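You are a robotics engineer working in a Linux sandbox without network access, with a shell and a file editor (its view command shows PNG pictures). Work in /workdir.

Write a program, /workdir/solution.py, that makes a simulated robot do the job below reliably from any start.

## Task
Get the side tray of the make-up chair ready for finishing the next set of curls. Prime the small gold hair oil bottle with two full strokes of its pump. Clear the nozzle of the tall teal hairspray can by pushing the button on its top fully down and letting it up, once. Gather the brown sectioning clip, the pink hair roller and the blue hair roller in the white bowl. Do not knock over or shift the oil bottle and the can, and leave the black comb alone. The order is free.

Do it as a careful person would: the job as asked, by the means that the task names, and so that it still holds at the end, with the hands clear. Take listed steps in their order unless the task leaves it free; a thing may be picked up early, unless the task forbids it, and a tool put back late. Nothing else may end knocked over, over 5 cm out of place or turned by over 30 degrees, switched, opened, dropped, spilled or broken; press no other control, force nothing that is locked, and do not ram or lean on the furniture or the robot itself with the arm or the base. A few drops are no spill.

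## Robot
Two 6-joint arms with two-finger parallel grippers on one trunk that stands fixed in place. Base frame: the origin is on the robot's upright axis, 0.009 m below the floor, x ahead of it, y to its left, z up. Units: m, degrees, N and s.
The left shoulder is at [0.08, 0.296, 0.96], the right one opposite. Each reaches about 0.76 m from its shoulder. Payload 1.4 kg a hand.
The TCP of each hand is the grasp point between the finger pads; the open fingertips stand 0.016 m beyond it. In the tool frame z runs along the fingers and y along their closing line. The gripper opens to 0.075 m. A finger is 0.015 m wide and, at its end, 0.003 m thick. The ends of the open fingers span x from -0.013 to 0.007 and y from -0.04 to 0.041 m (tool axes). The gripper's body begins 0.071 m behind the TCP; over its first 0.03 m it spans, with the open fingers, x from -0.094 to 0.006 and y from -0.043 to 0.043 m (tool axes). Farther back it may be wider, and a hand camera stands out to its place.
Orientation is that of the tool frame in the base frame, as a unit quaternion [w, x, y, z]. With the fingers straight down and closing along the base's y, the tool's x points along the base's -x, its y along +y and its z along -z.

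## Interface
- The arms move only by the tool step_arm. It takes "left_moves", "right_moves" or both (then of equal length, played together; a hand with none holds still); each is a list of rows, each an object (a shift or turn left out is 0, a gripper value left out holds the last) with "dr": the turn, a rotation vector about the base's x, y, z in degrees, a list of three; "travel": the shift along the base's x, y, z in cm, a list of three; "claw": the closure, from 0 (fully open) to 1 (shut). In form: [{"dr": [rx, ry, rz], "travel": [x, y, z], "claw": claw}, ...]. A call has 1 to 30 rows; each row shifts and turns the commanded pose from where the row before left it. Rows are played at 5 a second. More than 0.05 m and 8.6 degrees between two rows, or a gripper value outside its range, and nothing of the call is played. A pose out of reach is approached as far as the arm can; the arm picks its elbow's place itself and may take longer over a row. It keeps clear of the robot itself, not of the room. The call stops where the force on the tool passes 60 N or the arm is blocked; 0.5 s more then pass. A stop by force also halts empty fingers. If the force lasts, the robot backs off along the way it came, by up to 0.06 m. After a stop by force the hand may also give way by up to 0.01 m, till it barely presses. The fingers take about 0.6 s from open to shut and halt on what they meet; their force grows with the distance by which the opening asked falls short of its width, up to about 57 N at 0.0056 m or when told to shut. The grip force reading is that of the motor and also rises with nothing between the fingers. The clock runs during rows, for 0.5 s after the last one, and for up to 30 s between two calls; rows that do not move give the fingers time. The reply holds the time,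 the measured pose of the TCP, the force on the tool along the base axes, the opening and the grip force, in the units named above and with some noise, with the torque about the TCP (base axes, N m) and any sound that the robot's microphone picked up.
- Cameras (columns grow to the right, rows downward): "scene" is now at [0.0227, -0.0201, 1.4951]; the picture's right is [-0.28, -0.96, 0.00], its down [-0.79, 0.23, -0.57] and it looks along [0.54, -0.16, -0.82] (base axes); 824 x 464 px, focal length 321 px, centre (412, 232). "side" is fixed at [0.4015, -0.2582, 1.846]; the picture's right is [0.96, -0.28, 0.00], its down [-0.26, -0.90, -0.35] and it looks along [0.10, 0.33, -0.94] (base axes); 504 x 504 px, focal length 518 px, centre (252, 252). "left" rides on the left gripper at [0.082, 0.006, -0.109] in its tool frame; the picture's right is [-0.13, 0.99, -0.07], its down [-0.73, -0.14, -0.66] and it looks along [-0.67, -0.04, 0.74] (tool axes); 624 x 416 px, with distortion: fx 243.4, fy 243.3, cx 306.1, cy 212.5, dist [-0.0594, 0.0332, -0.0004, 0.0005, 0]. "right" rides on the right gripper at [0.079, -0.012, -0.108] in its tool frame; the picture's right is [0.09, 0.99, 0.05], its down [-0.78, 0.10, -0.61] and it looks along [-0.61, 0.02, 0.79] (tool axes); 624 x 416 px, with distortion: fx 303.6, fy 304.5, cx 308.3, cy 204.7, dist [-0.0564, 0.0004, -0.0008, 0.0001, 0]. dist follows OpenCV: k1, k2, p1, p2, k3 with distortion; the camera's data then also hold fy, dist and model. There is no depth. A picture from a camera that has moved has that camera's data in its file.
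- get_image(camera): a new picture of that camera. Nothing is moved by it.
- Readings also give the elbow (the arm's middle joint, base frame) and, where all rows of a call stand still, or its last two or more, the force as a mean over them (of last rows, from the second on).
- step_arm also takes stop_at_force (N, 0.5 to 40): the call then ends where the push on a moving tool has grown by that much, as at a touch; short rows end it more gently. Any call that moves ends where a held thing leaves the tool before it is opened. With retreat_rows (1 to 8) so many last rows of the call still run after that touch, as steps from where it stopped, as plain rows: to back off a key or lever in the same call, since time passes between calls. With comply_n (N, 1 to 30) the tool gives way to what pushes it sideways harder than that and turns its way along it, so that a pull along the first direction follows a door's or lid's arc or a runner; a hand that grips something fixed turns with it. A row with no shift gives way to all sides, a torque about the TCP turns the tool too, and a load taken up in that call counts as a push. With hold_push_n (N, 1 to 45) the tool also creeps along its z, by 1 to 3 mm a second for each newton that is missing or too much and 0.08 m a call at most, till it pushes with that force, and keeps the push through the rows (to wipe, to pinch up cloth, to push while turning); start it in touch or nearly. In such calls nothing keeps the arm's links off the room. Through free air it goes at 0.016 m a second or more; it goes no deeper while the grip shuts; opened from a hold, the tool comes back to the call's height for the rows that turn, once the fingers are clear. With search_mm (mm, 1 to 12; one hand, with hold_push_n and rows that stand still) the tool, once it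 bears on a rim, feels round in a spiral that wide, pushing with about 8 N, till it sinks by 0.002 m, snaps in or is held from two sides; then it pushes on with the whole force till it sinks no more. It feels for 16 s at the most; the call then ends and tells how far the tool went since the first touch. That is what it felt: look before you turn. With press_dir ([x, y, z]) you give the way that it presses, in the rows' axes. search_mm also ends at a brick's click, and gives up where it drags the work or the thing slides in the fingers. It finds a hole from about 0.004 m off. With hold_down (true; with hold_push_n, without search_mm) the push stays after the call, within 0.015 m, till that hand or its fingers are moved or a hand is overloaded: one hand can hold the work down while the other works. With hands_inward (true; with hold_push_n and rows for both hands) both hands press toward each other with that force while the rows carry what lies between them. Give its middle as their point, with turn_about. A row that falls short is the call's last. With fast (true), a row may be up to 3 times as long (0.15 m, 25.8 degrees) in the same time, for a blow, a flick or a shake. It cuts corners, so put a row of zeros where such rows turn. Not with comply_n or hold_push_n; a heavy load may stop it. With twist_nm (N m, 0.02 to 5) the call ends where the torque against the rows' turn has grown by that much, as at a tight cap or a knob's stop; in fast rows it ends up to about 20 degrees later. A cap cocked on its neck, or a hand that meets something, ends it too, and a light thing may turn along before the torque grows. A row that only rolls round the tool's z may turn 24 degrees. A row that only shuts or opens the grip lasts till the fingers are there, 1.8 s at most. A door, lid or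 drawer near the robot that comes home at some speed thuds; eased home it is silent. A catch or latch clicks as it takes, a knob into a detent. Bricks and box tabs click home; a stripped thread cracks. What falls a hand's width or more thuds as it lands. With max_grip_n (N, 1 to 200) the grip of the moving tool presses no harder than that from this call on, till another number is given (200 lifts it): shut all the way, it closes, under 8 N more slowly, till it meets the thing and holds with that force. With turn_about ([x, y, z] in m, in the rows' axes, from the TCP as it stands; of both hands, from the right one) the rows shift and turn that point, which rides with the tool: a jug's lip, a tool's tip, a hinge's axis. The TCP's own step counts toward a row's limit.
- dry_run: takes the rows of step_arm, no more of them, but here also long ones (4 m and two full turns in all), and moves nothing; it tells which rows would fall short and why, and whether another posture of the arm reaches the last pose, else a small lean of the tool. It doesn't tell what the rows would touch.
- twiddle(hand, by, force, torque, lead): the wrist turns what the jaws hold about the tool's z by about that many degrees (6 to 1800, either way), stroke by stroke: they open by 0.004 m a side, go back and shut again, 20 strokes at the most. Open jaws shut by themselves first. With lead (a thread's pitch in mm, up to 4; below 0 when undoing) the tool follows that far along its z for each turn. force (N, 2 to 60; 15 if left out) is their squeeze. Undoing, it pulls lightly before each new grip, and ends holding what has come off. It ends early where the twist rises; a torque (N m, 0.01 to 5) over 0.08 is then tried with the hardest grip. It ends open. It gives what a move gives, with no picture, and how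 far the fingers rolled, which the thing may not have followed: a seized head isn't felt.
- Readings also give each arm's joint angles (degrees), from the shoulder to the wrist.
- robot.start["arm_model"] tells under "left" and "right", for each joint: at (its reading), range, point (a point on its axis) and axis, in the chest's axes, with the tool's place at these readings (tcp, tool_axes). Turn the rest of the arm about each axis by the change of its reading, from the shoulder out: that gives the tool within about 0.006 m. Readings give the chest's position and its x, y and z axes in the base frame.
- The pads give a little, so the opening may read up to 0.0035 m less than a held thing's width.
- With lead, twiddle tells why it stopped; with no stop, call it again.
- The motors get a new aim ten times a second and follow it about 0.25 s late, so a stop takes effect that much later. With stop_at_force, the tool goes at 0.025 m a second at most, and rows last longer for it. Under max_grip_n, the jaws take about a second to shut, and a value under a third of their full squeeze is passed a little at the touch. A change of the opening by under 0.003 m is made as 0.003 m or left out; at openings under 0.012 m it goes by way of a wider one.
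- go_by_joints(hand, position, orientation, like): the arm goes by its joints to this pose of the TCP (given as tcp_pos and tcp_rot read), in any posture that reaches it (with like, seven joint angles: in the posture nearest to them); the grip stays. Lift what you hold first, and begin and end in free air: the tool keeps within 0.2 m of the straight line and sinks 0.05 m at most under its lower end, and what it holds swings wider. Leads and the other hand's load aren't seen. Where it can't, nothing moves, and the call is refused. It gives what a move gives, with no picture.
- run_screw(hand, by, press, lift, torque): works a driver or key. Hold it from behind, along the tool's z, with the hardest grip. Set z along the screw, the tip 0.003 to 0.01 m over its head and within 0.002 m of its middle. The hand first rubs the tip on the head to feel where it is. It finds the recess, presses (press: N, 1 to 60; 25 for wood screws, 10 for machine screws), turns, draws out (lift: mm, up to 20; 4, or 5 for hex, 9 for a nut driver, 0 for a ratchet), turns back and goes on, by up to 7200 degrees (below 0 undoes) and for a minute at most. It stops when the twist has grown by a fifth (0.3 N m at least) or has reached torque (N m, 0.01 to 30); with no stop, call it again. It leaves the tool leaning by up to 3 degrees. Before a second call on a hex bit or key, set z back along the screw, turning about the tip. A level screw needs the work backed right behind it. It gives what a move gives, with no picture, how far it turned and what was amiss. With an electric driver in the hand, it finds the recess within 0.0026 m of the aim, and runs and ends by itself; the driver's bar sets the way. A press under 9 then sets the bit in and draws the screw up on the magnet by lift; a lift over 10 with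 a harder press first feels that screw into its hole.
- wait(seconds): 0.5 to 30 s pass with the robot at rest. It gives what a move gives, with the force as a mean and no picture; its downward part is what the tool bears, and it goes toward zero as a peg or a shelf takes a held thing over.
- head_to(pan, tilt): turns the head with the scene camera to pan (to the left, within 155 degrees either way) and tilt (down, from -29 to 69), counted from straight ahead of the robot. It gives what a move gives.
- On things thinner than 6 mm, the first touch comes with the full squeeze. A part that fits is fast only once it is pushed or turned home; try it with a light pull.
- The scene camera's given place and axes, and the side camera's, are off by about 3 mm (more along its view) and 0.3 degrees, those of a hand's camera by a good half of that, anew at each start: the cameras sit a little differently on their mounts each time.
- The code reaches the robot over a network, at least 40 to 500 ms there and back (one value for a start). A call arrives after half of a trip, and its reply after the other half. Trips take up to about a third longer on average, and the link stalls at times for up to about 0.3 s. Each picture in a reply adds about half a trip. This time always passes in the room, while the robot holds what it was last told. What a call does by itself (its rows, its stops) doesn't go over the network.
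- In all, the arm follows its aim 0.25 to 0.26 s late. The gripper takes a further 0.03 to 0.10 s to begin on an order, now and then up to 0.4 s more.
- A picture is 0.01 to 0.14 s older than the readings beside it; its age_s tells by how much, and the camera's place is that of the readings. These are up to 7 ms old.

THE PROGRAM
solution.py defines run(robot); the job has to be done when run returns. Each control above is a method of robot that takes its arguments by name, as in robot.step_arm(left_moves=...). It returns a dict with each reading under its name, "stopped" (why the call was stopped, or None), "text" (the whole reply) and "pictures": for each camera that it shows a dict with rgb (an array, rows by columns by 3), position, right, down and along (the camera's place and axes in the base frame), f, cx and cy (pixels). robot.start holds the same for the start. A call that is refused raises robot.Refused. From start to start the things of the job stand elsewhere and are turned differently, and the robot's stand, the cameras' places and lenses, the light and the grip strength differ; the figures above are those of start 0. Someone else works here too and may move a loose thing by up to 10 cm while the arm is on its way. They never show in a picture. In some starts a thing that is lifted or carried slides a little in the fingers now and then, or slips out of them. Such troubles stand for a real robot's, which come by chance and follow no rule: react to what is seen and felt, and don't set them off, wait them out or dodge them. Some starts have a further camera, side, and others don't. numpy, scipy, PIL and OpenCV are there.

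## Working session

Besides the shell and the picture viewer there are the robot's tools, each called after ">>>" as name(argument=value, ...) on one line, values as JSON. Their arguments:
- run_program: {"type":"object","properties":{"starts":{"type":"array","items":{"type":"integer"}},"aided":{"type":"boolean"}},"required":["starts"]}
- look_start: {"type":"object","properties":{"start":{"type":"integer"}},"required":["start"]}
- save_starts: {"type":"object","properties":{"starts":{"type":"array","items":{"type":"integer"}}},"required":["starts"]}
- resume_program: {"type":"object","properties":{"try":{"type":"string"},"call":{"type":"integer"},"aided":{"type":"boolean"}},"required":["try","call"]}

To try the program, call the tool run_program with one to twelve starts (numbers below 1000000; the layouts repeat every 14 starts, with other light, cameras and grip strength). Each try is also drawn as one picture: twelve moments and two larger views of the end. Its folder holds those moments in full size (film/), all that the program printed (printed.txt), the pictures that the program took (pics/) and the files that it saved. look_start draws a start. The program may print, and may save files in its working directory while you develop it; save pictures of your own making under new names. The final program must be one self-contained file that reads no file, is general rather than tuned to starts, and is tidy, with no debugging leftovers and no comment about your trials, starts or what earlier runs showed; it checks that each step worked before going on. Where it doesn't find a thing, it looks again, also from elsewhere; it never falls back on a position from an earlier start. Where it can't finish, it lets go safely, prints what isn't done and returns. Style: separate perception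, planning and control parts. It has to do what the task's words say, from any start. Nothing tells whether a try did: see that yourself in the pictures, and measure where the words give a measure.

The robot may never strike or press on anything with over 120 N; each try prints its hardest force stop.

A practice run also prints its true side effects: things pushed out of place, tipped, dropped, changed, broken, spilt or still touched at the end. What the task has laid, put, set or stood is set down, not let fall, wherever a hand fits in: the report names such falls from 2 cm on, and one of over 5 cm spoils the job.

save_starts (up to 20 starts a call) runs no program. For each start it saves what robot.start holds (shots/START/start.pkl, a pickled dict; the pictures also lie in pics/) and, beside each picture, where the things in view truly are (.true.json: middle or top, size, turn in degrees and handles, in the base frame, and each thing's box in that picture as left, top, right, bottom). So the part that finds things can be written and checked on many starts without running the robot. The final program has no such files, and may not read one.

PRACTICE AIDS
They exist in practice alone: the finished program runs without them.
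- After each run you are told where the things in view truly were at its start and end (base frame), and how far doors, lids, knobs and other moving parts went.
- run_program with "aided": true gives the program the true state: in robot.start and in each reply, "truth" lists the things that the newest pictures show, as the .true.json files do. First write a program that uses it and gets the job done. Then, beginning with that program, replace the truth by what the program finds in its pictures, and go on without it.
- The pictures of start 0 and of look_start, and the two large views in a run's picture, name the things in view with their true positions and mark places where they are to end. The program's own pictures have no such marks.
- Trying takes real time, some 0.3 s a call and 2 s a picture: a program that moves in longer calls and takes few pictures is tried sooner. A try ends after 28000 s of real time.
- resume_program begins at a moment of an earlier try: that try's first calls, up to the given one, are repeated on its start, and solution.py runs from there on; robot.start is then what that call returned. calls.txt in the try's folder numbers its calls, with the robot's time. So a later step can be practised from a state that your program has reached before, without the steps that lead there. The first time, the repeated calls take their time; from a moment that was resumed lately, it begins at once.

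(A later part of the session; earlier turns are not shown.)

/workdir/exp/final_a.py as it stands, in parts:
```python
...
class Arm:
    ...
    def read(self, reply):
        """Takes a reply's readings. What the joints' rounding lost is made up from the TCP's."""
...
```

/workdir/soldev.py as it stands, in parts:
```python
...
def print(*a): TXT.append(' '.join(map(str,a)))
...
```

```bash
cd /workdir && sed -n 1440,1862p exp/final_a.py
```

```text
    def set_opening(self, opening):
        self.play([self.aim], opening, still=3)


class Push:
    """Pushes straight down with a chosen force on what lies just under the fingertips.

    The joints are springs, so each is aimed beyond its place in step with its lever. The push
    then has no sideways part that would tip a bottle. The shoulder alone, which moves the hand
    plumb, follows what gives way; it is aimed farther by what its friction takes.
    """

    PACE = 0.016

    def __init__(self, arm, contact):
        self.arm = arm
        joints = arm.joints + arm.eye.error[:6]
        self.per_newton = (1 + FLEX) * trail_per_newton(arm.side, joints, contact)
        self.per_metre = SHOULDER / -levers(arm.side, joints, contact)[1, 2]
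        self.most_lasting, self.most_passing, self.utmost = push_limits(
            arm.side, arm.joints, arm.eye.error[:6], contact, 0.9 * JOINT_RESERVE)
        self.most_lasting *= 0.9 ** arm.stops
        self.friction = np.zeros(6)
        self.touch, self.level = arm.joints, arm.pose.position[2]
        self.states = [(0.0, 0.0)]      # force and depth below the touch, for each step made

    def nod(self, height):
        """Brings the hand to a height by the shoulder; gives what the friction took."""
        arm = self.arm
        way = np.sign(arm.pose.position[2] - height)
        aim = arm.aim + (arm.joints + way * 0.3 * DEG - arm.aim) * SHOULDER
        for _ in range(8):
            aim = aim + (arm.pose.position[2] - height) * self.per_metre
            arm.play(np.linspace(arm.aim, aim, 5)[1:])
            if way * (arm.pose.position[2] - height) < 0.0012:
                break
        return way * np.clip(way * (arm.aim - arm.joints), 0, 1.6 * DEG) * SHOULDER

    def touch_down(self, gap):
        self.level = self.arm.pose.position[2] - gap
        self.friction = self.nod(self.level + 0.001)
        self.touch = self.arm.joints

    def aims_for(self, states, friction):
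        return self.touch + np.array(states) @ (self.per_newton, self.per_metre) + friction

    def rise_to(self, force, depth):
        """Pushes harder, expecting the fingers to end at about this depth."""
        self.states.append((force, depth))
        goal = self.aims_for((force, depth), self.friction)
        self.arm.follow(np.linspace(self.arm.aim, goal, 4), self.PACE)

    def bear_down(self, force, depth):
        """Gives one firmer push and eases off in the same call; gives the force reached."""
        arm, (force_now, depth_now) = self.arm, self.states[-1]
        calm = force < 0.82 * self.most_passing
        one_newton = np.array([arm.aim, arm.aim + self.per_newton])
        step = (0.5 if calm else 1) / row_shares(arm.side, one_newton, 0.046, 8.3 * DEG)[0]
        top = min(force, self.most_passing + 1.15 * step, self.utmost)
        forces = np.concatenate([np.arange(top, force_now, -step)[::-1], [top] * (2 if calm else 0),
                                 np.arange(top, 0.85 * force_now, -step) - step])
        depths = np.interp(forces, (force_now, force), (depth_now, depth))
        arm.play(self.aims_for(np.column_stack([forces, depths]), self.friction))
        return top

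    def let_up(self, gap):
        """Goes back through the states of the push, and lifts off."""
        arm = self.arm
        if len(self.states) > 1 and arm.pose.position[2] < self.level + gap:
            aims = self.aims_for(self.states[-2::-1], -self.friction)
            arm.follow(np.vstack([arm.aim, aims]), self.PACE)
        if arm.pose.position[2] < self.level + gap:
            self.nod(self.level + gap)


# ======================================================================================
# Task
# ======================================================================================

ATTEMPTS = 6
TRAVEL_DOUBT = 0.0012   # by so much the travel of a plunger may be misjudged
STIFFEST_SPRING = 4000  # N per m, of a plunger
HARD_STOP = 7000        # N per m from which on a plunger counts as lying on its stop
HEAD_LOOKS = ((-15, 50), (10, 55), (-40, 55), (-15, 65), (-15, 35))     # pan and tilt, degrees


class Job:
    def __init__(self, robot):
        self.robot = robot
        self.arms = {side: Arm(robot, side) for side in ARM_BASES}
        self.scene = None
        self.resting = set()
        self.strokes = {PUMP: [], BUTTON: []}       # for each stroke made, whether it was full
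        self.origin = None                          # the tool's pose at the last grasp

    # ---------------------------------------------------------------- looking

    def head_view(self, picture=None):
        view = View(picture or self.robot.get_image(camera="scene")["pictures"]["scene"])
        for arm in self.arms.values():
            view.cover_balls(*arm.eye.balls(arm.joints, arm.opening))
        return view

    def find_scene(self):
        view = self.head_view(self.robot.start["pictures"].get("scene"))
        tray = find_tray(view)
        for pan, tilt in HEAD_LOOKS:
            if tray is None:
                self.robot.head_to(pan=pan, tilt=tilt)
                view = self.head_view()
                tray = find_tray(view)
        if tray is None:
            raise Trouble("the tray was not found")
        self.scene = Scene(tray)
        self.scene.search(view, BULKY)

    def look(self, arm, sought=None):
        """Updates the hand's and the things' places from a new picture; gives the kinds seen."""
        view = arm.view()
        seen = arm.eye.learn(view, self.scene)
        if arm.eye.located:
            view = view.placed(*arm.eye.camera())
            kinds = STANDING + LOOSE if sought is CLIP else BULKY
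            for kind in kinds:
                if kind in seen:
                    self.scene.reconsider(view, kind)
            seen |= self.scene.search(view, kinds)
        if self.scene.missing.intersection(STANDING):
            self.scene.search(self.head_view(), BULKY)
        return seen

    def look_at(self, arm, kind):
        if kind not in self.look(arm, kind):
            self.scene.lose(kind)
            raise Trouble(f"the {kind.name} is not where it was")
        return self.scene.things[kind]

    def look_over(self, along, sought=None, sides=tuple(ARM_BASES)):
        """Looks down on the tray at a place along its length."""
        spot = self.scene.tray.to_base(along * EX[None])[0]
        plan = self.choose(lambda planner: planner.overview(spot), sides)
        self.look(self.go_to(plan), sought)

    def find(self, kind):
        """Looks for a missing thing from several places, beginning where it was last."""
        scene, last = self.scene, self.scene.things.get(kind)
        first = np.clip(scene.tray.to_own(last.position)[0], -0.14, 0.08) if last else -0.1
        for along in (first, -0.03, -0.16, 0.1):
            if kind in scene.missing:
                self.attempt(self.look_over, along, kind)
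        if kind in scene.missing and kind in BULKY:
            self.rest_arms()
            scene.search(self.head_view(), BULKY)
        if kind in scene.missing:
            if kind not in scene.hunches:
                raise Trouble(f"the {kind.name} was not found")
            scene.note(scene.hunches.pop(kind)[1])

    def locate_hand(self, side):
        for along in (-0.06, 0.0, -0.12, 0.06):
            if not self.arms[side].eye.located:
                self.attempt(self.look_over, along, None, [side])
        if not self.arms[side].eye.located:
            raise Trouble(f"the {side} hand's camera does not make out the tray")

    # ---------------------------------------------------------------- getting there

    def planner(self, side, at_once=False):
        """Unless the move follows at once, the other arm will have been drawn back."""
        arm = self.arms[side]
        other = next(other for other in self.arms.values() if other is not arm)
        rods = arm_rods(other.side, other.joints) if other.side in self.resting or at_once else []
        return Planner(self.scene, arm.eye, arm.joints, rods)

    def choose(self, make_plan, sides, tries=0):
        """The best plan. With each try that was made, it keeps closer to where the arms are."""
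        planners = [self.planner(side) for side in sides]
        for planner in planners:
            planner.reluctance += 0.6 * tries
        plan = min(map(make_plan, planners),
                   key=lambda plan: plan.cost + 0.4 * (plan.side in self.resting))
        if plan.cost >= HOPELESS:
            raise Trouble("no hand can get there")
        return plan

    def travel(self, plan):
        arm = self.arms[plan.side]
        path = self.planner(plan.side, at_once=True).path(
            plan.lookout, max(plan.opening, arm.opening), load_balls(arm.held))
        self.resting.discard(plan.side)
        arm.travel(path, None if arm.held else plan.opening)

    def rest_arms(self, but=None):
        for side, arm in self.arms.items():
            if side != but and side not in self.resting:
                self.travel(self.planner(side, at_once=True).rest(arm.opening))
                self.resting.add(side)

    def go_to(self, plan):
        """Draws the other arm back and goes to a plan's lookout, from rest if need be."""
        self.rest_arms(but=plan.side)
        try:
            self.travel(plan)
        except NoWay:
            self.rest_arms()
            self.travel(plan)
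        return self.arms[plan.side]

    def approach(self, kind, make_plan, sides=tuple(ARM_BASES)):
        """Goes to a plan's lookout and plans anew, till the look from there bears the plan out."""
        arm = None
        for tries in range(ATTEMPTS):
            self.find(kind)
            plan = self.choose(make_plan, sides, tries if arm else 0)
            if arm is self.arms[plan.side] and (
                    norm(plan.lookout.position - arm.pose.position) < 0.025
                    and norm(turn_between(arm.pose, plan.lookout)) < 0.2):
                return arm, plan
            if not self.arms[plan.side].eye.located:
                self.locate_hand(plan.side)
                continue
            arm = self.go_to(plan)
            if kind not in self.look(arm, kind):
                self.scene.lose(kind)
        raise Trouble(f"the hand did not get a steady view of the {kind.name}")

    def line_up(self, arm, kind, wanted_pose, tolerance):
        """Looks and corrects till the hand is at the pose that the thing's place calls for."""
        def miss():
            return norm((arm.pose.position - wanted_pose(thing).position) / leeway)

        leeway = tolerance * xyz(1, 1, 4)
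        first = thing = self.scene.things[kind]
        for _ in range(5):
            if miss() >= 1:
                arm.settle(wanted_pose(thing), 0.7 * leeway)
            thing = self.look_at(arm, kind)
            if norm(thing.position - first.position) > 0.015 or abs(thing.yaw - first.yaw) > 0.3:
                raise Trouble(f"the {kind.name} has moved")
            if miss() < 1:
                break
        if miss() > 2:
            raise Trouble(f"the hand could not be lined up with the {kind.name}")
        return thing

    # ---------------------------------------------------------------- pressing

    def work(self, plunger):
        """Makes the strokes that a plunger still lacks, and sees that it is left standing."""
        if len(self.strokes[plunger]) == plunger.strokes:
            return
        arm, plan = self.approach(plunger.kind, lambda planner: planner.press(plunger))
        if arm.opening > 0.002:
            arm.set_opening(0.0)

        def over(thing):
            return hovering(plan, plunger.top_of(thing))

        back = 0.25 * (plan.lookout.position - plan.target.position)
        self.line_up(arm, plunger.kind, lambda seen: over(seen).shifted(back), 0.004)
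        while len(self.strokes[plunger]) < plunger.strokes:
            self.line_up(arm, plunger.kind, over, 0.002)
            self.stroke(arm, plunger, plan.contact)
        arm.slide(plan.lookout)
        self.look_at(arm, plunger.kind)

    def stroke(self, arm, plunger, contact):
        """Pushes harder step by step, watching the plunger, till it is down; then lets it up."""
        def offset(thing):
            return arm.pose.to_base(contact[None])[0] - plunger.top_of(thing)

        def measure(tolerance):
            seen = offset(self.look_at(arm, plunger.kind))
            travels.append(-seen[2])
            if norm(seen[:2]) > tolerance:
                raise Trouble(f"the fingers are off the middle of the {plunger.name}")

        arm.relax()
        push = Push(arm, contact)
        limit = min(plunger.most_force, push.most_lasting)
        forces = np.linspace(0, limit, int(limit / plunger.force_step + 1.7))[1:]
        travels, full = [0.0], False
        try:
            push.touch_down(offset(self.scene.things[plunger.kind])[2])
            measure(0.0045)
            touch = travels[-1]
            for force in forces:
                push.rise_to(force, 0.65 * travels[-1] + 0.35 * plunger.stroke - touch)
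                measure(0.007)
                full = (travels[-2] > 0.55 * plunger.stroke
                        and travels[-1] - travels[-2] < forces[0] / HARD_STOP)
                if full:
                    return
            needed = limit + STIFFEST_SPRING * max(plunger.stroke - travels[-1], 0)
            travels.append(plunger.stroke)
            force = min(needed + 4, plunger.most_force + 1)
            reached = push.bear_down(force, plunger.stroke - touch)
            full = reached > min(needed, plunger.most_force) - 1
        finally:
            if max(travels) > plunger.stroke - TRAVEL_DOUBT:
                self.strokes[plunger].append(full)
            push.let_up(HOVER)

    # ---------------------------------------------------------------- gathering

    def check_grip(self, arm):
        kind = arm.held.kind
        if not 0.5 * kind.width < arm.opening < kind.width + 0.008:
            raise Trouble(f"the {kind.name} is not between the fingers")

    def pick(self, kind):
        arm, plan = self.approach(kind, lambda planner: planner.grasp(kind))
        planned = self.scene.things[kind]
        way_up = unit(plan.lookout.position - plan.target.position)
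        hover = plan.target.shifted((1.7 * kind.lift + 0.01) * way_up)
        thing = self.line_up(arm, kind, lambda seen: following(hover, planned, seen), 0.004)
        arm.settle(following(plan.target, planned, thing), corrections=2)
        self.origin = arm.pose
        arm.held = hold(self.scene.things.pop(kind), arm.pose)
        arm.set_opening(0.0)
        self.check_grip(arm)
        arm.slide(arm.pose.shifted(LOOKOUT * way_up))
        self.check_grip(arm)
        return arm

    def set_down(self, arm, target):
        """Lowers the held thing in steps, till it is at the target or bears on something."""
        kind = arm.held.kind
        for height in (0.024, 0.012, 0.0):
            if arm.pose.position[2] > target.position[2] + height:
                arm.slide(target.shifted(height * UP))
            if arm.pose.position[2] > target.position[2] + height + 0.011:
                break
        else:
            arm.settle(target, 0.003, corrections=1)
        if arm.opening < 0.5 * kind.width:
            raise Trouble(f"the {kind.name} has slipped out")
        pose = arm.pose.carrying(arm.held.pose)
        arm.set_opening(kind.width + 0.009)
        arm.held = None
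        self.scene.note(Thing(kind, pose.position, bearing(pose.rotation[:, 0])))
        self.scene.lose(kind)
        arm.lift(LOOKOUT)

    def gather(self, kind):
        self.find(BOWL)
        self.find(kind)
        if self.scene.in_bowl(kind):
            return
        arm = self.pick(kind)
        _, plan = self.approach(BOWL, lambda planner: planner.placing(arm.held), [arm.side])
        self.check_grip(arm)
        arm.settle(plan.lookout.shifted(-0.012 * UP), 0.003, corrections=2)
        self.set_down(arm, plan.target)
        self.look(arm, kind)
        self.find(kind)
        if not self.scene.in_bowl(kind):
            raise Trouble(f"the {kind.name} did not stay in the bowl")

    # ---------------------------------------------------------------- the whole job

    def recover(self):
        """After trouble: puts a held thing back where it lay and raises the hands."""
        for side, arm in self.arms.items():
            if arm.held:
                arm.set_opening(0.0)
            if arm.held and arm.opening < 0.5 * arm.held.kind.width:
                self.scene.note_fall(arm.held.kind, arm.pose.position)
                arm.held = None
            if arm.held:
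                if norm((arm.pose.position - self.origin.position)[:2]) > 0.02:
                    above = self.origin.shifted(CARRY_HEIGHT * UP)
                    self.travel(Plan(0, side, self.origin, above, arm.opening))
                self.set_down(arm, self.origin)
            elif side not in self.resting:
                height = arm.pose.position[2] - self.scene.tray.position[2]
                arm.lift(max(0.03, CARRY_HEIGHT - height))

    def attempt(self, step, *arguments):
        """Runs a step; tells whether it went well."""
        try:
            step(*arguments)
        except (Trouble, self.robot.Refused) as trouble:
            print(f"{step.__name__}: {trouble}")
            return False
        return True

    def persist(self, step, *arguments):
        for _ in range(ATTEMPTS):
            if self.attempt(step, *arguments):
                return
            self.attempt(self.recover)

    def undone(self):
        scene = self.scene
        if scene is None:
            return ["nothing was begun"]
        return ([f"the {plunger.name} got {len(made)} of {plunger.strokes} strokes, "
                 f"{sum(made)} of them surely full"
                 for plunger, made in self.strokes.items() if sum(made) < plunger.strokes]
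                + [f"the {kind.name} is not seen in the bowl" for kind in LOOSE
                   if kind in scene.missing or not scene.in_bowl(kind)]
                + [f"the {kind.name} is not seen standing" for kind in STANDING
                   if kind in scene.missing])

    def do(self):
        if not self.attempt(self.find_scene):
            return
        for plunger in (PUMP, BUTTON):
            self.persist(self.work, plunger)
        for kind in LOOSE:
            self.persist(self.gather, kind)
        self.attempt(self.look_over, -0.03)
        for kind in LOOSE:
            self.persist(self.gather, kind)
        self.persist(self.rest_arms)


def run(robot):
    job = Job(robot)
    job.do()
    lacks = job.undone()
    print("Not done: " + "; ".join(lacks) if lacks else "The tray is ready.")
```

```bash
cd /workdir && md5sum solution.py exp/final_a.py && python -c "import ast;ast.parse(open('solution.py').read());print('ok')" && grep -nE "open\(|pickle|truth|imwrite|np\.load|np\.save" solution.py; ls runs | tail -8; cat endv.py
```

```text
a9d92c90588ff2dac819498a494ef446  solution.py
a9d92c90588ff2dac819498a494ef446  exp/final_a.py
ok
047_start227
047_start228
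047_start229
047_start230
048_start213
048_start227
049_start227
050_start213
import sys,os
from common import *
ims=[]
for p in sys.argv[1:]:
  for d in sorted(glob.glob('runs/'+p)):
    f=sorted(glob.glob(d+'/pics/*t.png'))[-1]
    a=cv2.resize(cv2.imread(f)[:300,60:560],(350,210),interpolation=cv2.INTER_AREA)
    b=cv2.resize(cv2.imread(sorted(glob.glob(d+'/film/*'))[-1]),(373,210),interpolation=cv2.INTER_AREA)[:,80:300]
    cv2.putText(a,os.path.basename(d),(4,16),0,.5,(0,255,255),2);ims.append(np.hstack([a,b]))
cv2.imwrite('v/a.png',grid(ims,3))
```

>>> run_program(starts=[231,232,233,234,235,236,237,238,239,240,241,242], aided=false)

```text
start 231: the program ran to its end; ended at 282 s after 136 calls; force stops 0; side effects: none; picture: runs/051_start231/film.png
truly, at the start (base frame, m): oil pump middle [0.515, -0.094, 0.897], slid to -0.0 (shut 0.0, open 0.007); teal hairspray button middle [0.539, -0.035, 1.004], slid to -0.0 (shut 0.0, open 0.003); sectioning clip middle [0.364, 0.156, 0.773], turned -93.0 degrees; tint bowl middle [0.419, 0.032, 0.797], turned 94.0 degrees; small hair roller middle [0.317, 0.083, 0.78], turned 94.0 degrees; medium hair roller middle [0.265, 0.145, 0.784], turned 94.0 degrees; brown clip jaw middle [0.353, 0.156, 0.773], turned to -0.0 degrees (shut 0.0, open 32.0); hair oil bottle middle [0.513, -0.095, 0.826], turned 124.0 degrees; tail comb middle [0.478, 0.14, 0.769], turned 134.0 degrees; firm hold hairspray can middle [0.539, -0.035, 0.88], turned 66.0 degrees; make-up chair middle [0.671, 0.255, 0.615], turned 48.0 degrees
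truly, at the end (base frame, m): oil pump middle [0.513, -0.094, 0.897], slid to -0.0 (shut 0.0, open 0.007); teal hairspray button middle [0.539, -0.035, 1.004], slid to -0.0 (shut 0.0, open 0.003); sectioning clip middle [0.425, 0.03, 0.793], turned -104.0 degrees; tint bowl middle [0.423, 0.027, 0.797], turned 85.0 degrees; small hair roller middle [0.402, 0.036, 0.784], turned 68.0 degrees; medium hair roller middle [0.443, 0.025, 0.788], turned 84.0 degrees; brown clip jaw middle [0.415, 0.03, 0.798], turned to -0.0 degrees (shut 0.0, open 32.0); tail comb middle [0.478, 0.14, 0.769], turned 134.0 degrees; firm hold hairspray can middle [0.539, -0.035, 0.88], turned 66.0 degrees
truly, parts that move: oil pump slides from 0 (shut) to 7 (open) mm: -0 at the start, -0 to 7 on the way, -0 at the end; teal hairspray button slides from 0 (shut) to 3 (open) mm: -0 at the start, -0 to 3 on the way, -0 at the end; brown clip jaw turns from 0 (shut) to 32 (open) degrees: -0 at the start, -0 to -0 on the way, -0 at the end
The tray is ready.

start 232: the program ran to its end; ended at 322 s after 141 calls; force stops 0; side effects: none; picture: runs/051_start232/film.png
truly, at the start (base frame, m): oil pump middle [0.577, -0.354, 0.904], slid to -0.0 (shut 0.0, open 0.007); teal hairspray button middle [0.611, -0.299, 1.01], slid to -0.0 (shut 0.0, open 0.003); sectioning clip middle [0.478, -0.097, 0.78], turned -26.0 degrees; tint bowl middle [0.504, -0.213, 0.804], turned 84.0 degrees; small hair roller middle [0.413, -0.145, 0.787], turned 84.0 degrees; medium hair roller middle [0.372, -0.076, 0.791], turned 84.0 degrees; brown clip jaw middle [0.474, -0.107, 0.78], turned to -0.0 degrees (shut 0.0, open 32.0); hair oil bottle middle [0.575, -0.355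, 0.832], turned 114.0 degrees
truly, at the end (base frame, m): oil pump middle [0.576, -0.353, 0.904], slid to -0.0 (shut 0.0, open 0.007); teal hairspray button middle [0.611, -0.299, 1.01], slid to -0.0 (shut 0.0, open 0.003); sectioning clip middle [0.516, -0.214, 0.809], turned -96.0 degrees; tint bowl middle [0.505, -0.212, 0.804], turned 86.0 degrees; small hair roller middle [0.527, -0.218, 0.791], turned 75.0 degrees; medium hair roller middle [0.484, -0.207, 0.795], turned 74.0 degrees; brown clip jaw middle [0.507, -0.215, 0.802], turned to -0.0 degrees (shut 0.0, open 32.0); hair oil bottle middle [0.574, -0.354, 0.832], turned 114.0 degrees
truly, parts that move: oil pump slides from 0 (shut) to 7 (open) mm: -0 at the start, -0 to 6.3 on the way, -0 at the end; teal hairspray button slides from 0 (shut) to 3 (open) mm: -0 at the start, -0 to 3 on the way, -0 at the end; brown clip jaw turns from 0 (shut) to 32 (open) degrees: -0 at the start, -0 to -0 on the way, -0 at the end
The tray is ready.

start 233: the program ran to its end; ended at 317 s after 135 calls; force stops 0; side effects: none; picture: runs/051_start233/film.png
truly, at the start (base frame, m): oil pump middle [0.476, -0.178, 0.901], slid to -0.0 (shut 0.0, open 0.007); teal hairspray button middle [0.536, -0.154, 1.007], slid to -0.0 (shut 0.0, open 0.003); sectioning clip middle [0.583, 0.122, 0.777], turned -126.0 degrees; tint bowl middle [0.502, -0.021, 0.801], turned 47.0 degrees; small hair roller middle [0.47, 0.088, 0.784], turned 47.0 degrees; medium hair roller middle [0.478, 0.168, 0.788], turned 47.0 degrees; hair oil bottle middle [0.474, -0.177, 0.829], turned 77.0 degrees; firm hold hairspray can middle [0.536, -0.154, 0.884], turned 19.0 degrees; brown clip jaw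 middle [0.573, 0.128, 0.777], turned to -0.0 degrees (shut 0.0, open 32.0); tail comb middle [0.621, 0.009, 0.772], turned 87.0 degrees
truly, at the end (base frame, m): oil pump middle [0.476, -0.178, 0.901], slid to -0.0 (shut 0.0, open 0.007); teal hairspray button middle [0.536, -0.154, 1.007], slid to -0.0 (shut 0.0, open 0.003); sectioning clip middle [0.499, -0.021, 0.798], turned -157.0 degrees; tint bowl middle [0.5, -0.021, 0.801], turned 47.0 degrees; small hair roller middle [0.489, -0.001, 0.788], turned 30.0 degrees; medium hair roller middle [0.511, -0.039, 0.792], turned 33.0 degrees; hair oil bottle middle [0.474, -0.177, 0.829], turned 77.0 degrees; firm hold hairspray can middle [0.536, -0.154, 0.884], turned 19.0 degrees
truly, parts that move: oil pump slides from 0 (shut) to 7 (open) mm: -0 at the start, -0 to 7 on the way, -0 at the end; teal hairspray button slides from 0 (shut) to 3 (open) mm: -0 at the start, -0 to 3 on the way, -0 at the end; brown clip jaw turns from 0 (shut) to 32 (open) degrees: -0 at the start, -0 to -0 on the way, -0 at the end
The tray is ready.

start 234: the program ran to its end; ended at 287 s after 141 calls; force stops 0; side effects: none; picture: runs/051_start234/film.png
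truly, at the start (base frame, m): oil pump middle [0.596, -0.218, 0.906], slid to -0.0 (shut 0.0, open 0.007); teal hairspray button middle [0.617, -0.157, 1.013], slid to -0.0 (shut 0.0, open 0.003); sectioning clip middle [0.437, 0.048, 0.783], turned -45.0 degrees; tint bowl middle [0.494, -0.098, 0.806], turned 97.0 degrees; small hair roller middle [0.389, -0.051, 0.79], turned 97.0 degrees; medium hair roller middle [0.334, 0.007, 0.793], turned 97.0 degrees; hair oil bottle middle [0.594, -0.22, 0.835], turned 127.0 degrees; firm hold hairspray can middle [0.617, -0.157, 0.89], turned 69.0 degrees; tail comb middle [0.547, 0.014, 0.778], turned 137.0 degrees; brown clip jaw middle [0.43, 0.04, 0.783], turned to -0.0 degrees (shut 0.0, open 32.0)
truly, at the end (base frame, m): oil pump middle [0.596, -0.218, 0.906], slid to -0.0 (shut 0.0, open 0.007); teal hairspray button middle [0.617, -0.157, 1.013], slid to -0.0 (shut 0.0, open 0.003); sectioning clip middle [0.497, -0.098, 0.806], turned -106.0 degrees; tint bowl middle [0.489, -0.096, 0.806], turned 97.0 degrees; small hair roller middle [0.511, -0.102, 0.794], turned 77.0 degrees; medium hair roller middle [0.468, -0.089, 0.798], turned 70.0 degrees
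truly, parts that move: oil pump slides from 0 (shut) to 7 (open) mm: -0 at the start, -0 to 6.1 on the way, -0 at the end; teal hairspray button slides from 0 (shut) to 3 (open) mm: -0 at the start, -0 to 3 on the way, -0 at the end; brown clip jaw turns from 0 (shut) to 32 (open) degrees: -0 at the start, -0 to -0 on the way, -0 at the end
The tray is ready.

start 235: the program ran to its end; ended at 264 s after 134 calls; force stops 0; side effects: none; picture: runs/051_start235/film.png
truly, at the start (base frame, m): oil pump middle [0.632, -0.168, 0.898], slid to -0.0 (shut 0.0, open 0.007); teal hairspray button middle [0.658, -0.109, 1.005], slid to -0.0 (shut 0.0, open 0.003); sectioning clip middle [0.479, 0.106, 0.775], turned -95.0 degrees; tint bowl middle [0.54, -0.039, 0.798], turned 92.0 degrees; small hair roller middle [0.44, 0.016, 0.782], turned 92.0 degrees; medium hair roller middle [0.389, 0.079, 0.785], turned 92.0 degrees; brown clip jaw middle [0.467, 0.106, 0.775], turned to -0.0 degrees (shut 0.0, open 32.0); hair oil bottle middle [0.63, -0.169, 0.827], turned 122.0 degrees; firm hold hairspray can middle [0.658, -0.109, 0.882], turned 64.0 degrees; tail comb middle [0.603, 0.067, 0.77], turned 132.0 degrees
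truly, at the end (base frame, m): oil pump middle [0.63, -0.167, 0.898], slid to -0.0 (shut 0.0, open 0.007); teal hairspray button middle [0.658, -0.109, 1.005], slid to -0.0 (shut 0.0, open 0.003); sectioning clip middle [0.544, -0.039, 0.797], turned -106.0 degrees; tint bowl middle [0.542, -0.039, 0.798], turned 92.0 degrees; small hair roller middle [0.521, -0.033, 0.786], turned 75.0 degrees; medium hair roller middle [0.563, -0.044, 0.79], turned 77.0 degrees
truly, parts that move: oil pump slides from 0 (shut) to 7 (open) mm: -0 at the start, -0 to 7 on the way, -0 at the end; teal hairspray button slides from 0 (shut) to 3 (open) mm: -0 at the start, -0 to 3 on the way, -0 at the end; brown clip jaw turns from 0 (shut) to 32 (open) degrees: -0 at the start, -0 to -0 on the way, -0 at the end
The tray is ready.

start 236: the program ran to its end; ended at 291 s after 136 calls; force stops 0; side effects: none; picture: runs/051_start236/film.png
truly, at the start (base frame, m): oil pump middle [0.601, 0.079, 0.905], slid to -0.0 (shut 0.0, open 0.007); teal hairspray button middle [0.623, 0.139, 1.012], slid to -0.0 (shut 0.0, open 0.003); sectioning clip middle [0.439, 0.356, 0.782], turned -65.0 degrees; tint bowl middle [0.5, 0.201, 0.806], turned 96.0 degrees; small hair roller middle [0.397, 0.249, 0.789], turned 96.0 degrees; medium hair roller middle [0.342, 0.309, 0.793], turned 96.0 degrees; brown clip jaw middle [0.429, 0.35, 0.782], turned to -0.0 degrees (shut 0.0, open 32.0); tail comb middle [0.556, 0.311, 0.777], turned 136.0 degrees; firm hold hairspray can middle [0.623, 0.139, 0.889], turned 68.0 degrees; hair oil bottle middle [0.599, 0.078, 0.834], turned 126.0 degrees
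truly, at the end (base frame, m): oil pump middle [0.599, 0.081, 0.905], slid to -0.0 (shut 0.0, open 0.007); teal hairspray button middle [0.623, 0.139, 1.012], slid to -0.0 (shut 0.0, open 0.003); sectioning clip middle [0.499, 0.208, 0.806], turned 62.0 degrees; tint bowl middle [0.508, 0.204, 0.806], turned 94.0 degrees; small hair roller middle [0.487, 0.214, 0.793], turned 63.0 degrees; medium hair roller middle [0.526, 0.193, 0.797], turned 58.0 degrees; brown clip jaw middle [0.51, 0.204, 0.806], turned to -0.0 degrees (shut 0.0, open 32.0)
truly, parts that move: oil pump slides from 0 (shut) to 7 (open) mm: -0 at the start, -0 to 7 on the way, -0 at the end; teal hairspray button slides from 0 (shut) to 3 (open) mm: -0 at the start, -0 to 3 on the way, -0 at the end; brown clip jaw turns from 0 (shut) to 32 (open) degrees: -0 at the start, -0 to -0 on the way, -0 at the end
The tray is ready.

start 237: the program ran to its end; ended at 281 s after 136 calls; force stops 0; side effects: none; picture: runs/051_start237/film.png
truly, at the start (base frame, m): oil pump middle [0.48, -0.19, 0.905], slid to -0.0 (shut 0.0, open 0.007); teal hairspray button middle [0.514, -0.136, 1.012], slid to -0.0 (shut 0.0, open 0.003); sectioning clip middle [0.393, 0.086, 0.782], turned -72.0 degrees; tint bowl middle [0.408, -0.049, 0.806], turned 84.0 degrees; small hair roller middle [0.317, 0.02, 0.789], turned 84.0 degrees; medium hair roller middle [0.276, 0.089, 0.793], turned 84.0 degrees; hair oil bottle middle [0.478, -0.191, 0.834], turned 114.0 degrees; firm hold hairspray can middle [0.514, -0.136, 0.889], turned 56.0 degrees; brown clip jaw middle [0.383, 0.081, 0.782], turned to -0.0 degrees (shut 0.0, open 32.0); tail comb middle [0.486, 0.047, 0.777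], turned 124.0 degrees
truly, at the end (base frame, m): oil pump middle [0.477, -0.189, 0.905], slid to -0.0 (shut 0.0, open 0.007); teal hairspray button middle [0.514, -0.136, 1.012], slid to -0.0 (shut 0.0, open 0.003); sectioning clip middle [0.426, -0.064, 0.813], turned -121.0 degrees; tint bowl middle [0.408, -0.055, 0.806], turned 85.0 degrees; small hair roller middle [0.418, -0.061, 0.793], turned 61.0 degrees; medium hair roller middle [0.391, -0.046, 0.797], turned 61.0 degrees; hair oil bottle middle [0.475, -0.19, 0.834], turned 114.0 degrees; firm hold hairspray can middle [0.514, -0.136, 0.889], turned 56.0 degrees
truly, parts that move: oil pump slides from 0 (shut) to 7 (open) mm: -0 at the start, -0 to 6.4 on the way, -0 at the end; teal hairspray button slides from 0 (shut) to 3 (open) mm: -0 at the start, -0 to 3 on the way, -0 at the end; brown clip jaw turns from 0 (shut) to 32 (open) degrees: -0 at the start, -0 to -0 on the way, -0 at the end
The tray is ready.

start 238: the program ran to its end; ended at 316 s after 146 calls; force stops 0; side effects: none; picture: runs/051_start238/film.png
truly, at the start (base frame, m): oil pump middle [0.682, -0.103, 0.908], slid to -0.0 (shut 0.0, open 0.007); teal hairspray button middle [0.703, -0.042, 1.014], slid to -0.0 (shut 0.0, open 0.003); sectioning clip middle [0.514, 0.134, 0.784], turned 90.0 degrees; tint bowl middle [0.579, 0.017, 0.808], turned 97.0 degrees; small hair roller middle [0.475, 0.063, 0.791], turned 97.0 degrees; medium hair roller middle [0.419, 0.121, 0.795], turned 97.0 degrees; brown clip jaw middle [0.525, 0.135, 0.784], turned to -0.0 degrees (shut 0.0, open 32.0); tail comb middle [0.632, 0.129, 0.779], turned 137.0 degrees; hair oil bottle middle [0.68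, -0.105, 0.836], turned 127.0 degrees; firm hold hairspray can middle [0.703, -0.042, 0.891], turned 69.0 degrees
truly, at the end (base frame, m): oil pump middle [0.682, -0.103, 0.908], slid to -0.0 (shut 0.0, open 0.007); teal hairspray button middle [0.703, -0.042, 1.014], slid to -0.0 (shut 0.0, open 0.003); sectioning clip middle [0.582, 0.024, 0.807], turned 46.0 degrees; tint bowl middle [0.585, 0.015, 0.808], turned 99.0 degrees; small hair roller middle [0.571, 0.033, 0.795], turned 37.0 degrees; medium hair roller middle [0.6, 0.001, 0.799], turned 46.0 degrees
truly, parts that move: oil pump slides from 0 (shut) to 7 (open) mm: -0 at the start, -0 to 7 on the way, -0 at the end; teal hairspray button slides from 0 (shut) to 3 (open) mm: -0 at the start, -0 to 3 on the way, -0 at the end; brown clip jaw turns from 0 (shut) to 32 (open) degrees: -0 at the start, -0 to -0 on the way, -0 at the end
gather: stopped in row 10 (right hand): the held thing left the tool; the commanded pose is now the measured one
gather: the brown sectioning clip is not where it was
The tray is ready.

start 239: the program ran to its end; ended at 277 s after 131 calls; force stops 0; side effects: none; picture: runs/051_start239/film.png
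truly, at the start (base frame, m): oil pump middle [0.659, -0.279, 0.907], slid to -0.0 (shut 0.0, open 0.007); teal hairspray button middle [0.68, -0.218, 1.014], slid to -0.0 (shut 0.0, open 0.003); sectioning clip middle [0.491, -0.01, 0.783], turned 142.0 degrees; tint bowl middle [0.556, -0.159, 0.807], turned 97.0 degrees; small hair roller middle [0.452, -0.113, 0.79], turned 97.0 degrees; medium hair roller middle [0.396, -0.054, 0.794], turned 97.0 degrees; hair oil bottle middle [0.657, -0.281, 0.836], turned 127.0 degrees; firm hold hairspray can middle [0.68, -0.218, 0.89], turned 69.0 degrees; brown clip jaw middle [0.497, 0.0, 0.783], turned to -0.0 degrees (shut 0.0, open 32.0); tail comb middle [0.61, -0.047, 0.779], turned 137.0 degrees
truly, at the end (base frame, m): oil pump middle [0.656, -0.278, 0.907], slid to -0.0 (shut 0.0, open 0.007); teal hairspray button middle [0.68, -0.218, 1.014], slid to -0.0 (shut 0.0, open 0.003); sectioning clip middle [0.554, -0.153, 0.814], turned -133.0 degrees; tint bowl middle [0.559, -0.159, 0.807], turned 97.0 degrees; small hair roller middle [0.545, -0.156, 0.794], turned 74.0 degrees; medium hair roller middle [0.579, -0.165, 0.798], turned 73.0 degrees
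truly, parts that move: oil pump slides from 0 (shut) to 7 (open) mm: -0 at the start, -0 to 7 on the way, -0 at the end; teal hairspray button slides from 0 (shut) to 3 (open) mm: -0 at the start, -0 to 3 on the way, -0 at the end; brown clip jaw turns from 0 (shut) to 32 (open) degrees: -0 at the start, -0 to -0 on the way, -0 at the end
The tray is ready.

start 240: the program ran to its end; ended at 322 s after 149 calls; force stops 0; side effects: none; picture: runs/051_start240/film.png
truly, at the start (base frame, m): oil pump middle [0.707, -0.054, 0.899], slid to -0.0 (shut 0.0, open 0.007); teal hairspray button middle [0.73, 0.006, 1.006], slid to -0.0 (shut 0.0, open 0.003); sectioning clip middle [0.568, 0.211, 0.776], turned 137.0 degrees; tint bowl middle [0.608, 0.069, 0.8], turned 96.0 degrees; small hair roller middle [0.504, 0.117, 0.783], turned 96.0 degrees; medium hair roller middle [0.45, 0.177, 0.787], turned 96.0 degrees; brown clip jaw middle [0.575, 0.22, 0.776], turned to -0.0 degrees (shut 0.0, open 32.0); tail comb middle [0.664, 0.179, 0.771], turned 136.0 degrees; hair oil bottle middle [0.706, -0.056, 0.828], turned 126.0 degrees; firm hold hairspray can middle [0.73, 0.006, 0.883], turned 68.0 degrees
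truly, at the end (base frame, m): oil pump middle [0.706, -0.055, 0.899], slid to -0.0 (shut 0.0, open 0.007); teal hairspray button middle [0.73, 0.006, 1.006], slid to -0.0 (shut 0.0, open 0.003); sectioning clip middle [0.596, 0.06, 0.804], turned 131.0 degrees; tint bowl middle [0.604, 0.066, 0.8], turned 90.0 degrees; small hair roller middle [0.584, 0.056, 0.787], turned 117.0 degrees; medium hair roller middle [0.622, 0.078, 0.791], turned 125.0 degrees
truly, parts that move: oil pump slides from 0 (shut) to 7 (open) mm: -0 at the start, -0 to 7 on the way, -0 at the end; teal hairspray button slides from 0 (shut) to 3 (open) mm: -0 at the start, -0 to 3 on the way, -0 at the end; brown clip jaw turns from 0 (shut) to 32 (open) degrees: -0 at the start, -0 to -0 on the way, -0 at the end
The tray is ready.

start 241: the program ran to its end; ended at 349 s after 153 calls; force stops 0; side effects: none; picture: runs/051_start241/film.png
truly, at the start (base frame, m): oil pump middle [0.562, -0.165, 0.889], slid to -0.0 (shut 0.0, open 0.007); teal hairspray button middle [0.621, -0.138, 0.996], slid to -0.0 (shut 0.0, open 0.003); sectioning clip middle [0.638, 0.147, 0.766], turned 69.0 degrees; tint bowl middle [0.578, -0.007, 0.789], turned 51.0 degrees; small hair roller middle [0.539, 0.1, 0.773], turned 51.0 degrees; medium hair roller middle [0.542, 0.18, 0.776], turned 51.0 degrees; hair oil bottle middle [0.56, -0.164, 0.818], turned 81.0 degrees; firm hold hairspray can middle [0.621, -0.138, 0.872], turned 23.0 degrees; brown clip jaw middle [0.649, 0.144, 0.766], turned to -0.0 degrees (shut 0.0, open 32.0); tail comb middle [0.695, 0.031, 0.761], turned 91.0 degrees
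truly, at the end (base frame, m): oil pump middle [0.562, -0.165, 0.889], slid to -0.0 (shut 0.0, open 0.007); teal hairspray button middle [0.621, -0.138, 0.996], slid to -0.0 (shut 0.0, open 0.003); sectioning clip middle [0.58, 0.003, 0.787], turned 5.0 degrees; tint bowl middle [0.577, -0.006, 0.789], turned 52.0 degrees; small hair roller middle [0.576, 0.016, 0.777], turned 1.0 degrees; medium hair roller middle [0.578, -0.027, 0.78], turned 4.0 degrees
truly, parts that move: oil pump slides from 0 (shut) to 7 (open) mm: -0 at the start, -0 to 6.3 on the way, -0 at the end; teal hairspray button slides from 0 (shut) to 3 (open) mm: -0 at the start, -0 to 3 on the way, -0 at the end; brown clip jaw turns from 0 (shut) to 32 (open) degrees: -0 at the start, -0 to -0 on the way, -0 at the end
gather: the pink hair roller has moved
gather: the brown sectioning clip is not between the fingers
The tray is ready.

start 242: the program ran to its end; ended at 339 s after 135 calls; force stops 0; side effects: none; picture: runs/051_start242/film.png
truly, at the start (base frame, m): oil pump middle [0.538, -0.392, 0.901], slid to -0.0 (shut 0.0, open 0.007); teal hairspray button middle [0.569, -0.336, 1.007], slid to -0.0 (shut 0.0, open 0.003); sectioning clip middle [0.407, -0.113, 0.777], turned 139.0 degrees; tint bowl middle [0.458, -0.256, 0.801], turned 87.0 degrees; small hair roller middle [0.363, -0.192, 0.784], turned 87.0 degrees; medium hair roller middle [0.319, -0.125, 0.788], turned 87.0 degrees; hair oil bottle middle [0.536, -0.393, 0.83], turned 117.0 degrees; brown clip jaw middle [0.413, -0.103, 0.777], turned to -0.0 degrees (shut 0.0, open 32.0)
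truly, at the end (base frame, m): oil pump middle [0.537, -0.392, 0.901], slid to -0.0 (shut 0.0, open 0.007); teal hairspray button middle [0.569, -0.336, 1.007], slid to -0.0 (shut 0.0, open 0.003); sectioning clip middle [0.459, -0.258, 0.798], turned 76.0 degrees; tint bowl middle [0.458, -0.256, 0.801], turned 88.0 degrees; small hair roller middle [0.479, -0.262, 0.788], turned 75.0 degrees; medium hair roller middle [0.437, -0.253, 0.792], turned 79.0 degrees; brown clip jaw middle [0.468, -0.259, 0.805], turned to -0.0 degrees (shut 0.0, open 32.0); hair oil bottle middle [0.534, -0.393, 0.83], turned 117.0 degrees; firm hold hairspray can middle [0.569, -0.336, 0.884], turned 59.0 degrees
truly, parts that move: oil pump slides from 0 (shut) to 7 (open) mm: -0 at the start, -0 to 7 on the way, -0 at the end; teal hairspray button slides from 0 (shut) to 3 (open) mm: -0 at the start, -0 to 3 on the way, -0 at the end; brown clip jaw turns from 0 (shut) to 32 (open) degrees: -0 at the start, -0 to -0 on the way, -0 at the end
gather: the brown sectioning clip is not where it was
The tray is ready.
```

```bash
cd /workdir && python endv.py '051_*' && ls; ls exp | head -80; ls runs/051_start234; sed -n 1,60p runs/051_start234/calls.txt | cut -c1-200
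```

```text
bt.py
build.sh
common.py
dips.py
dv.sh
e.py
e17.py
e18.py
ed.py
endv.py
exp
fit0.py
fric.py
hov.py
inb.pkl
inb.py
inb2.py
inb3.pkl
inb3.py
kin0.py
lag.py
lastv.py
lst.py
mkexp.py
mont.py
moves.py
off.py
ov.py
pics
pv.sh
runs
seq.py
shots
sol.py
soldev.py
solution.py
solx.py
src
start0
t1.py
t10.py
t11.py
t12.py
t13.py
t14.py
t15.py
t16.py
t17.py
t18.py
t19.py
t2.py
t20.py
t21.py
t22.py
t23.py
t3.py
t30.py
t31.py
t32.py
t33.py
t34.py
t35.py
t36.py
t4.py
t40.py
t41.py
t42.py
t43.py
t44.py
t45.pkl
t45.py
t46.py
t47.py
t48.py
t5.py
t6.py
t7.py
t8.py
t9.py
trail.pkl
trail.py
tx.py
v
base.py
dev.py
drop.py
e1.py
e10.py
e11.py
e12.py
e2.py
e3.py
e4.py
e5.py
e6.py
e7.py
e8.py
e9.py
final_a.py
ja.py
lock.py
peak.py
src_v1
src_v2
src_v3
calls.txt
film
film.png
pics
printed.txt
solution.py
1 8.9 s step_arm
2 12.4 s step_arm
3 12.5 s get_image
4 20.7 s step_arm
5 20.8 s get_image
6 23.9 s step_arm
7 24.1 s get_image
8 26.2 s step_arm
9 26.3 s get_image
10 28.1 s step_arm
11 29.9 s step_arm
12 31.7 s step_arm
13 33.6 s step_arm
14 33.7 s get_image
15 36.2 s step_arm
16 36.4 s get_image
17 39.0 s step_arm
18 39.1 s get_image
19 41.7 s step_arm
20 41.8 s get_image
21 44.4 s step_arm
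22 44.5 s get_image
23 47.1 s step_arm
24 47.2 s get_image
25 50.2 s step_arm
26 55.1 s step_arm
27 56.9 s step_arm
28 58.7 s step_arm
29 60.5 s step_arm
30 60.7 s get_image
31 62.5 s step_arm
32 64.3 s step_arm
33 66.1 s step_arm
34 66.2 s get_image
35 68.9 s step_arm
36 69.0 s get_image
37 71.6 s step_arm
38 71.7 s get_image
39 74.3 s step_arm
40 74.5 s get_image
41 77.0 s step_arm
42 77.1 s get_image
43 79.7 s step_arm
44 79.8 s get_image
45 83.0 s step_arm
46 87.6 s step_arm
47 89.4 s step_arm
48 91.2 s step_arm
49 93.9 s step_arm
50 94.0 s get_image
51 97.3 s step_arm
52 97.4 s get_image
53 100.7 s step_arm
54 100.8 s get_image
55 103.1 s step_arm
56 104.9 s step_arm
57 106.6 s step_arm
58 108.0 s step_arm
59 109.4 s step_arm
60 109.6 s get_image
```

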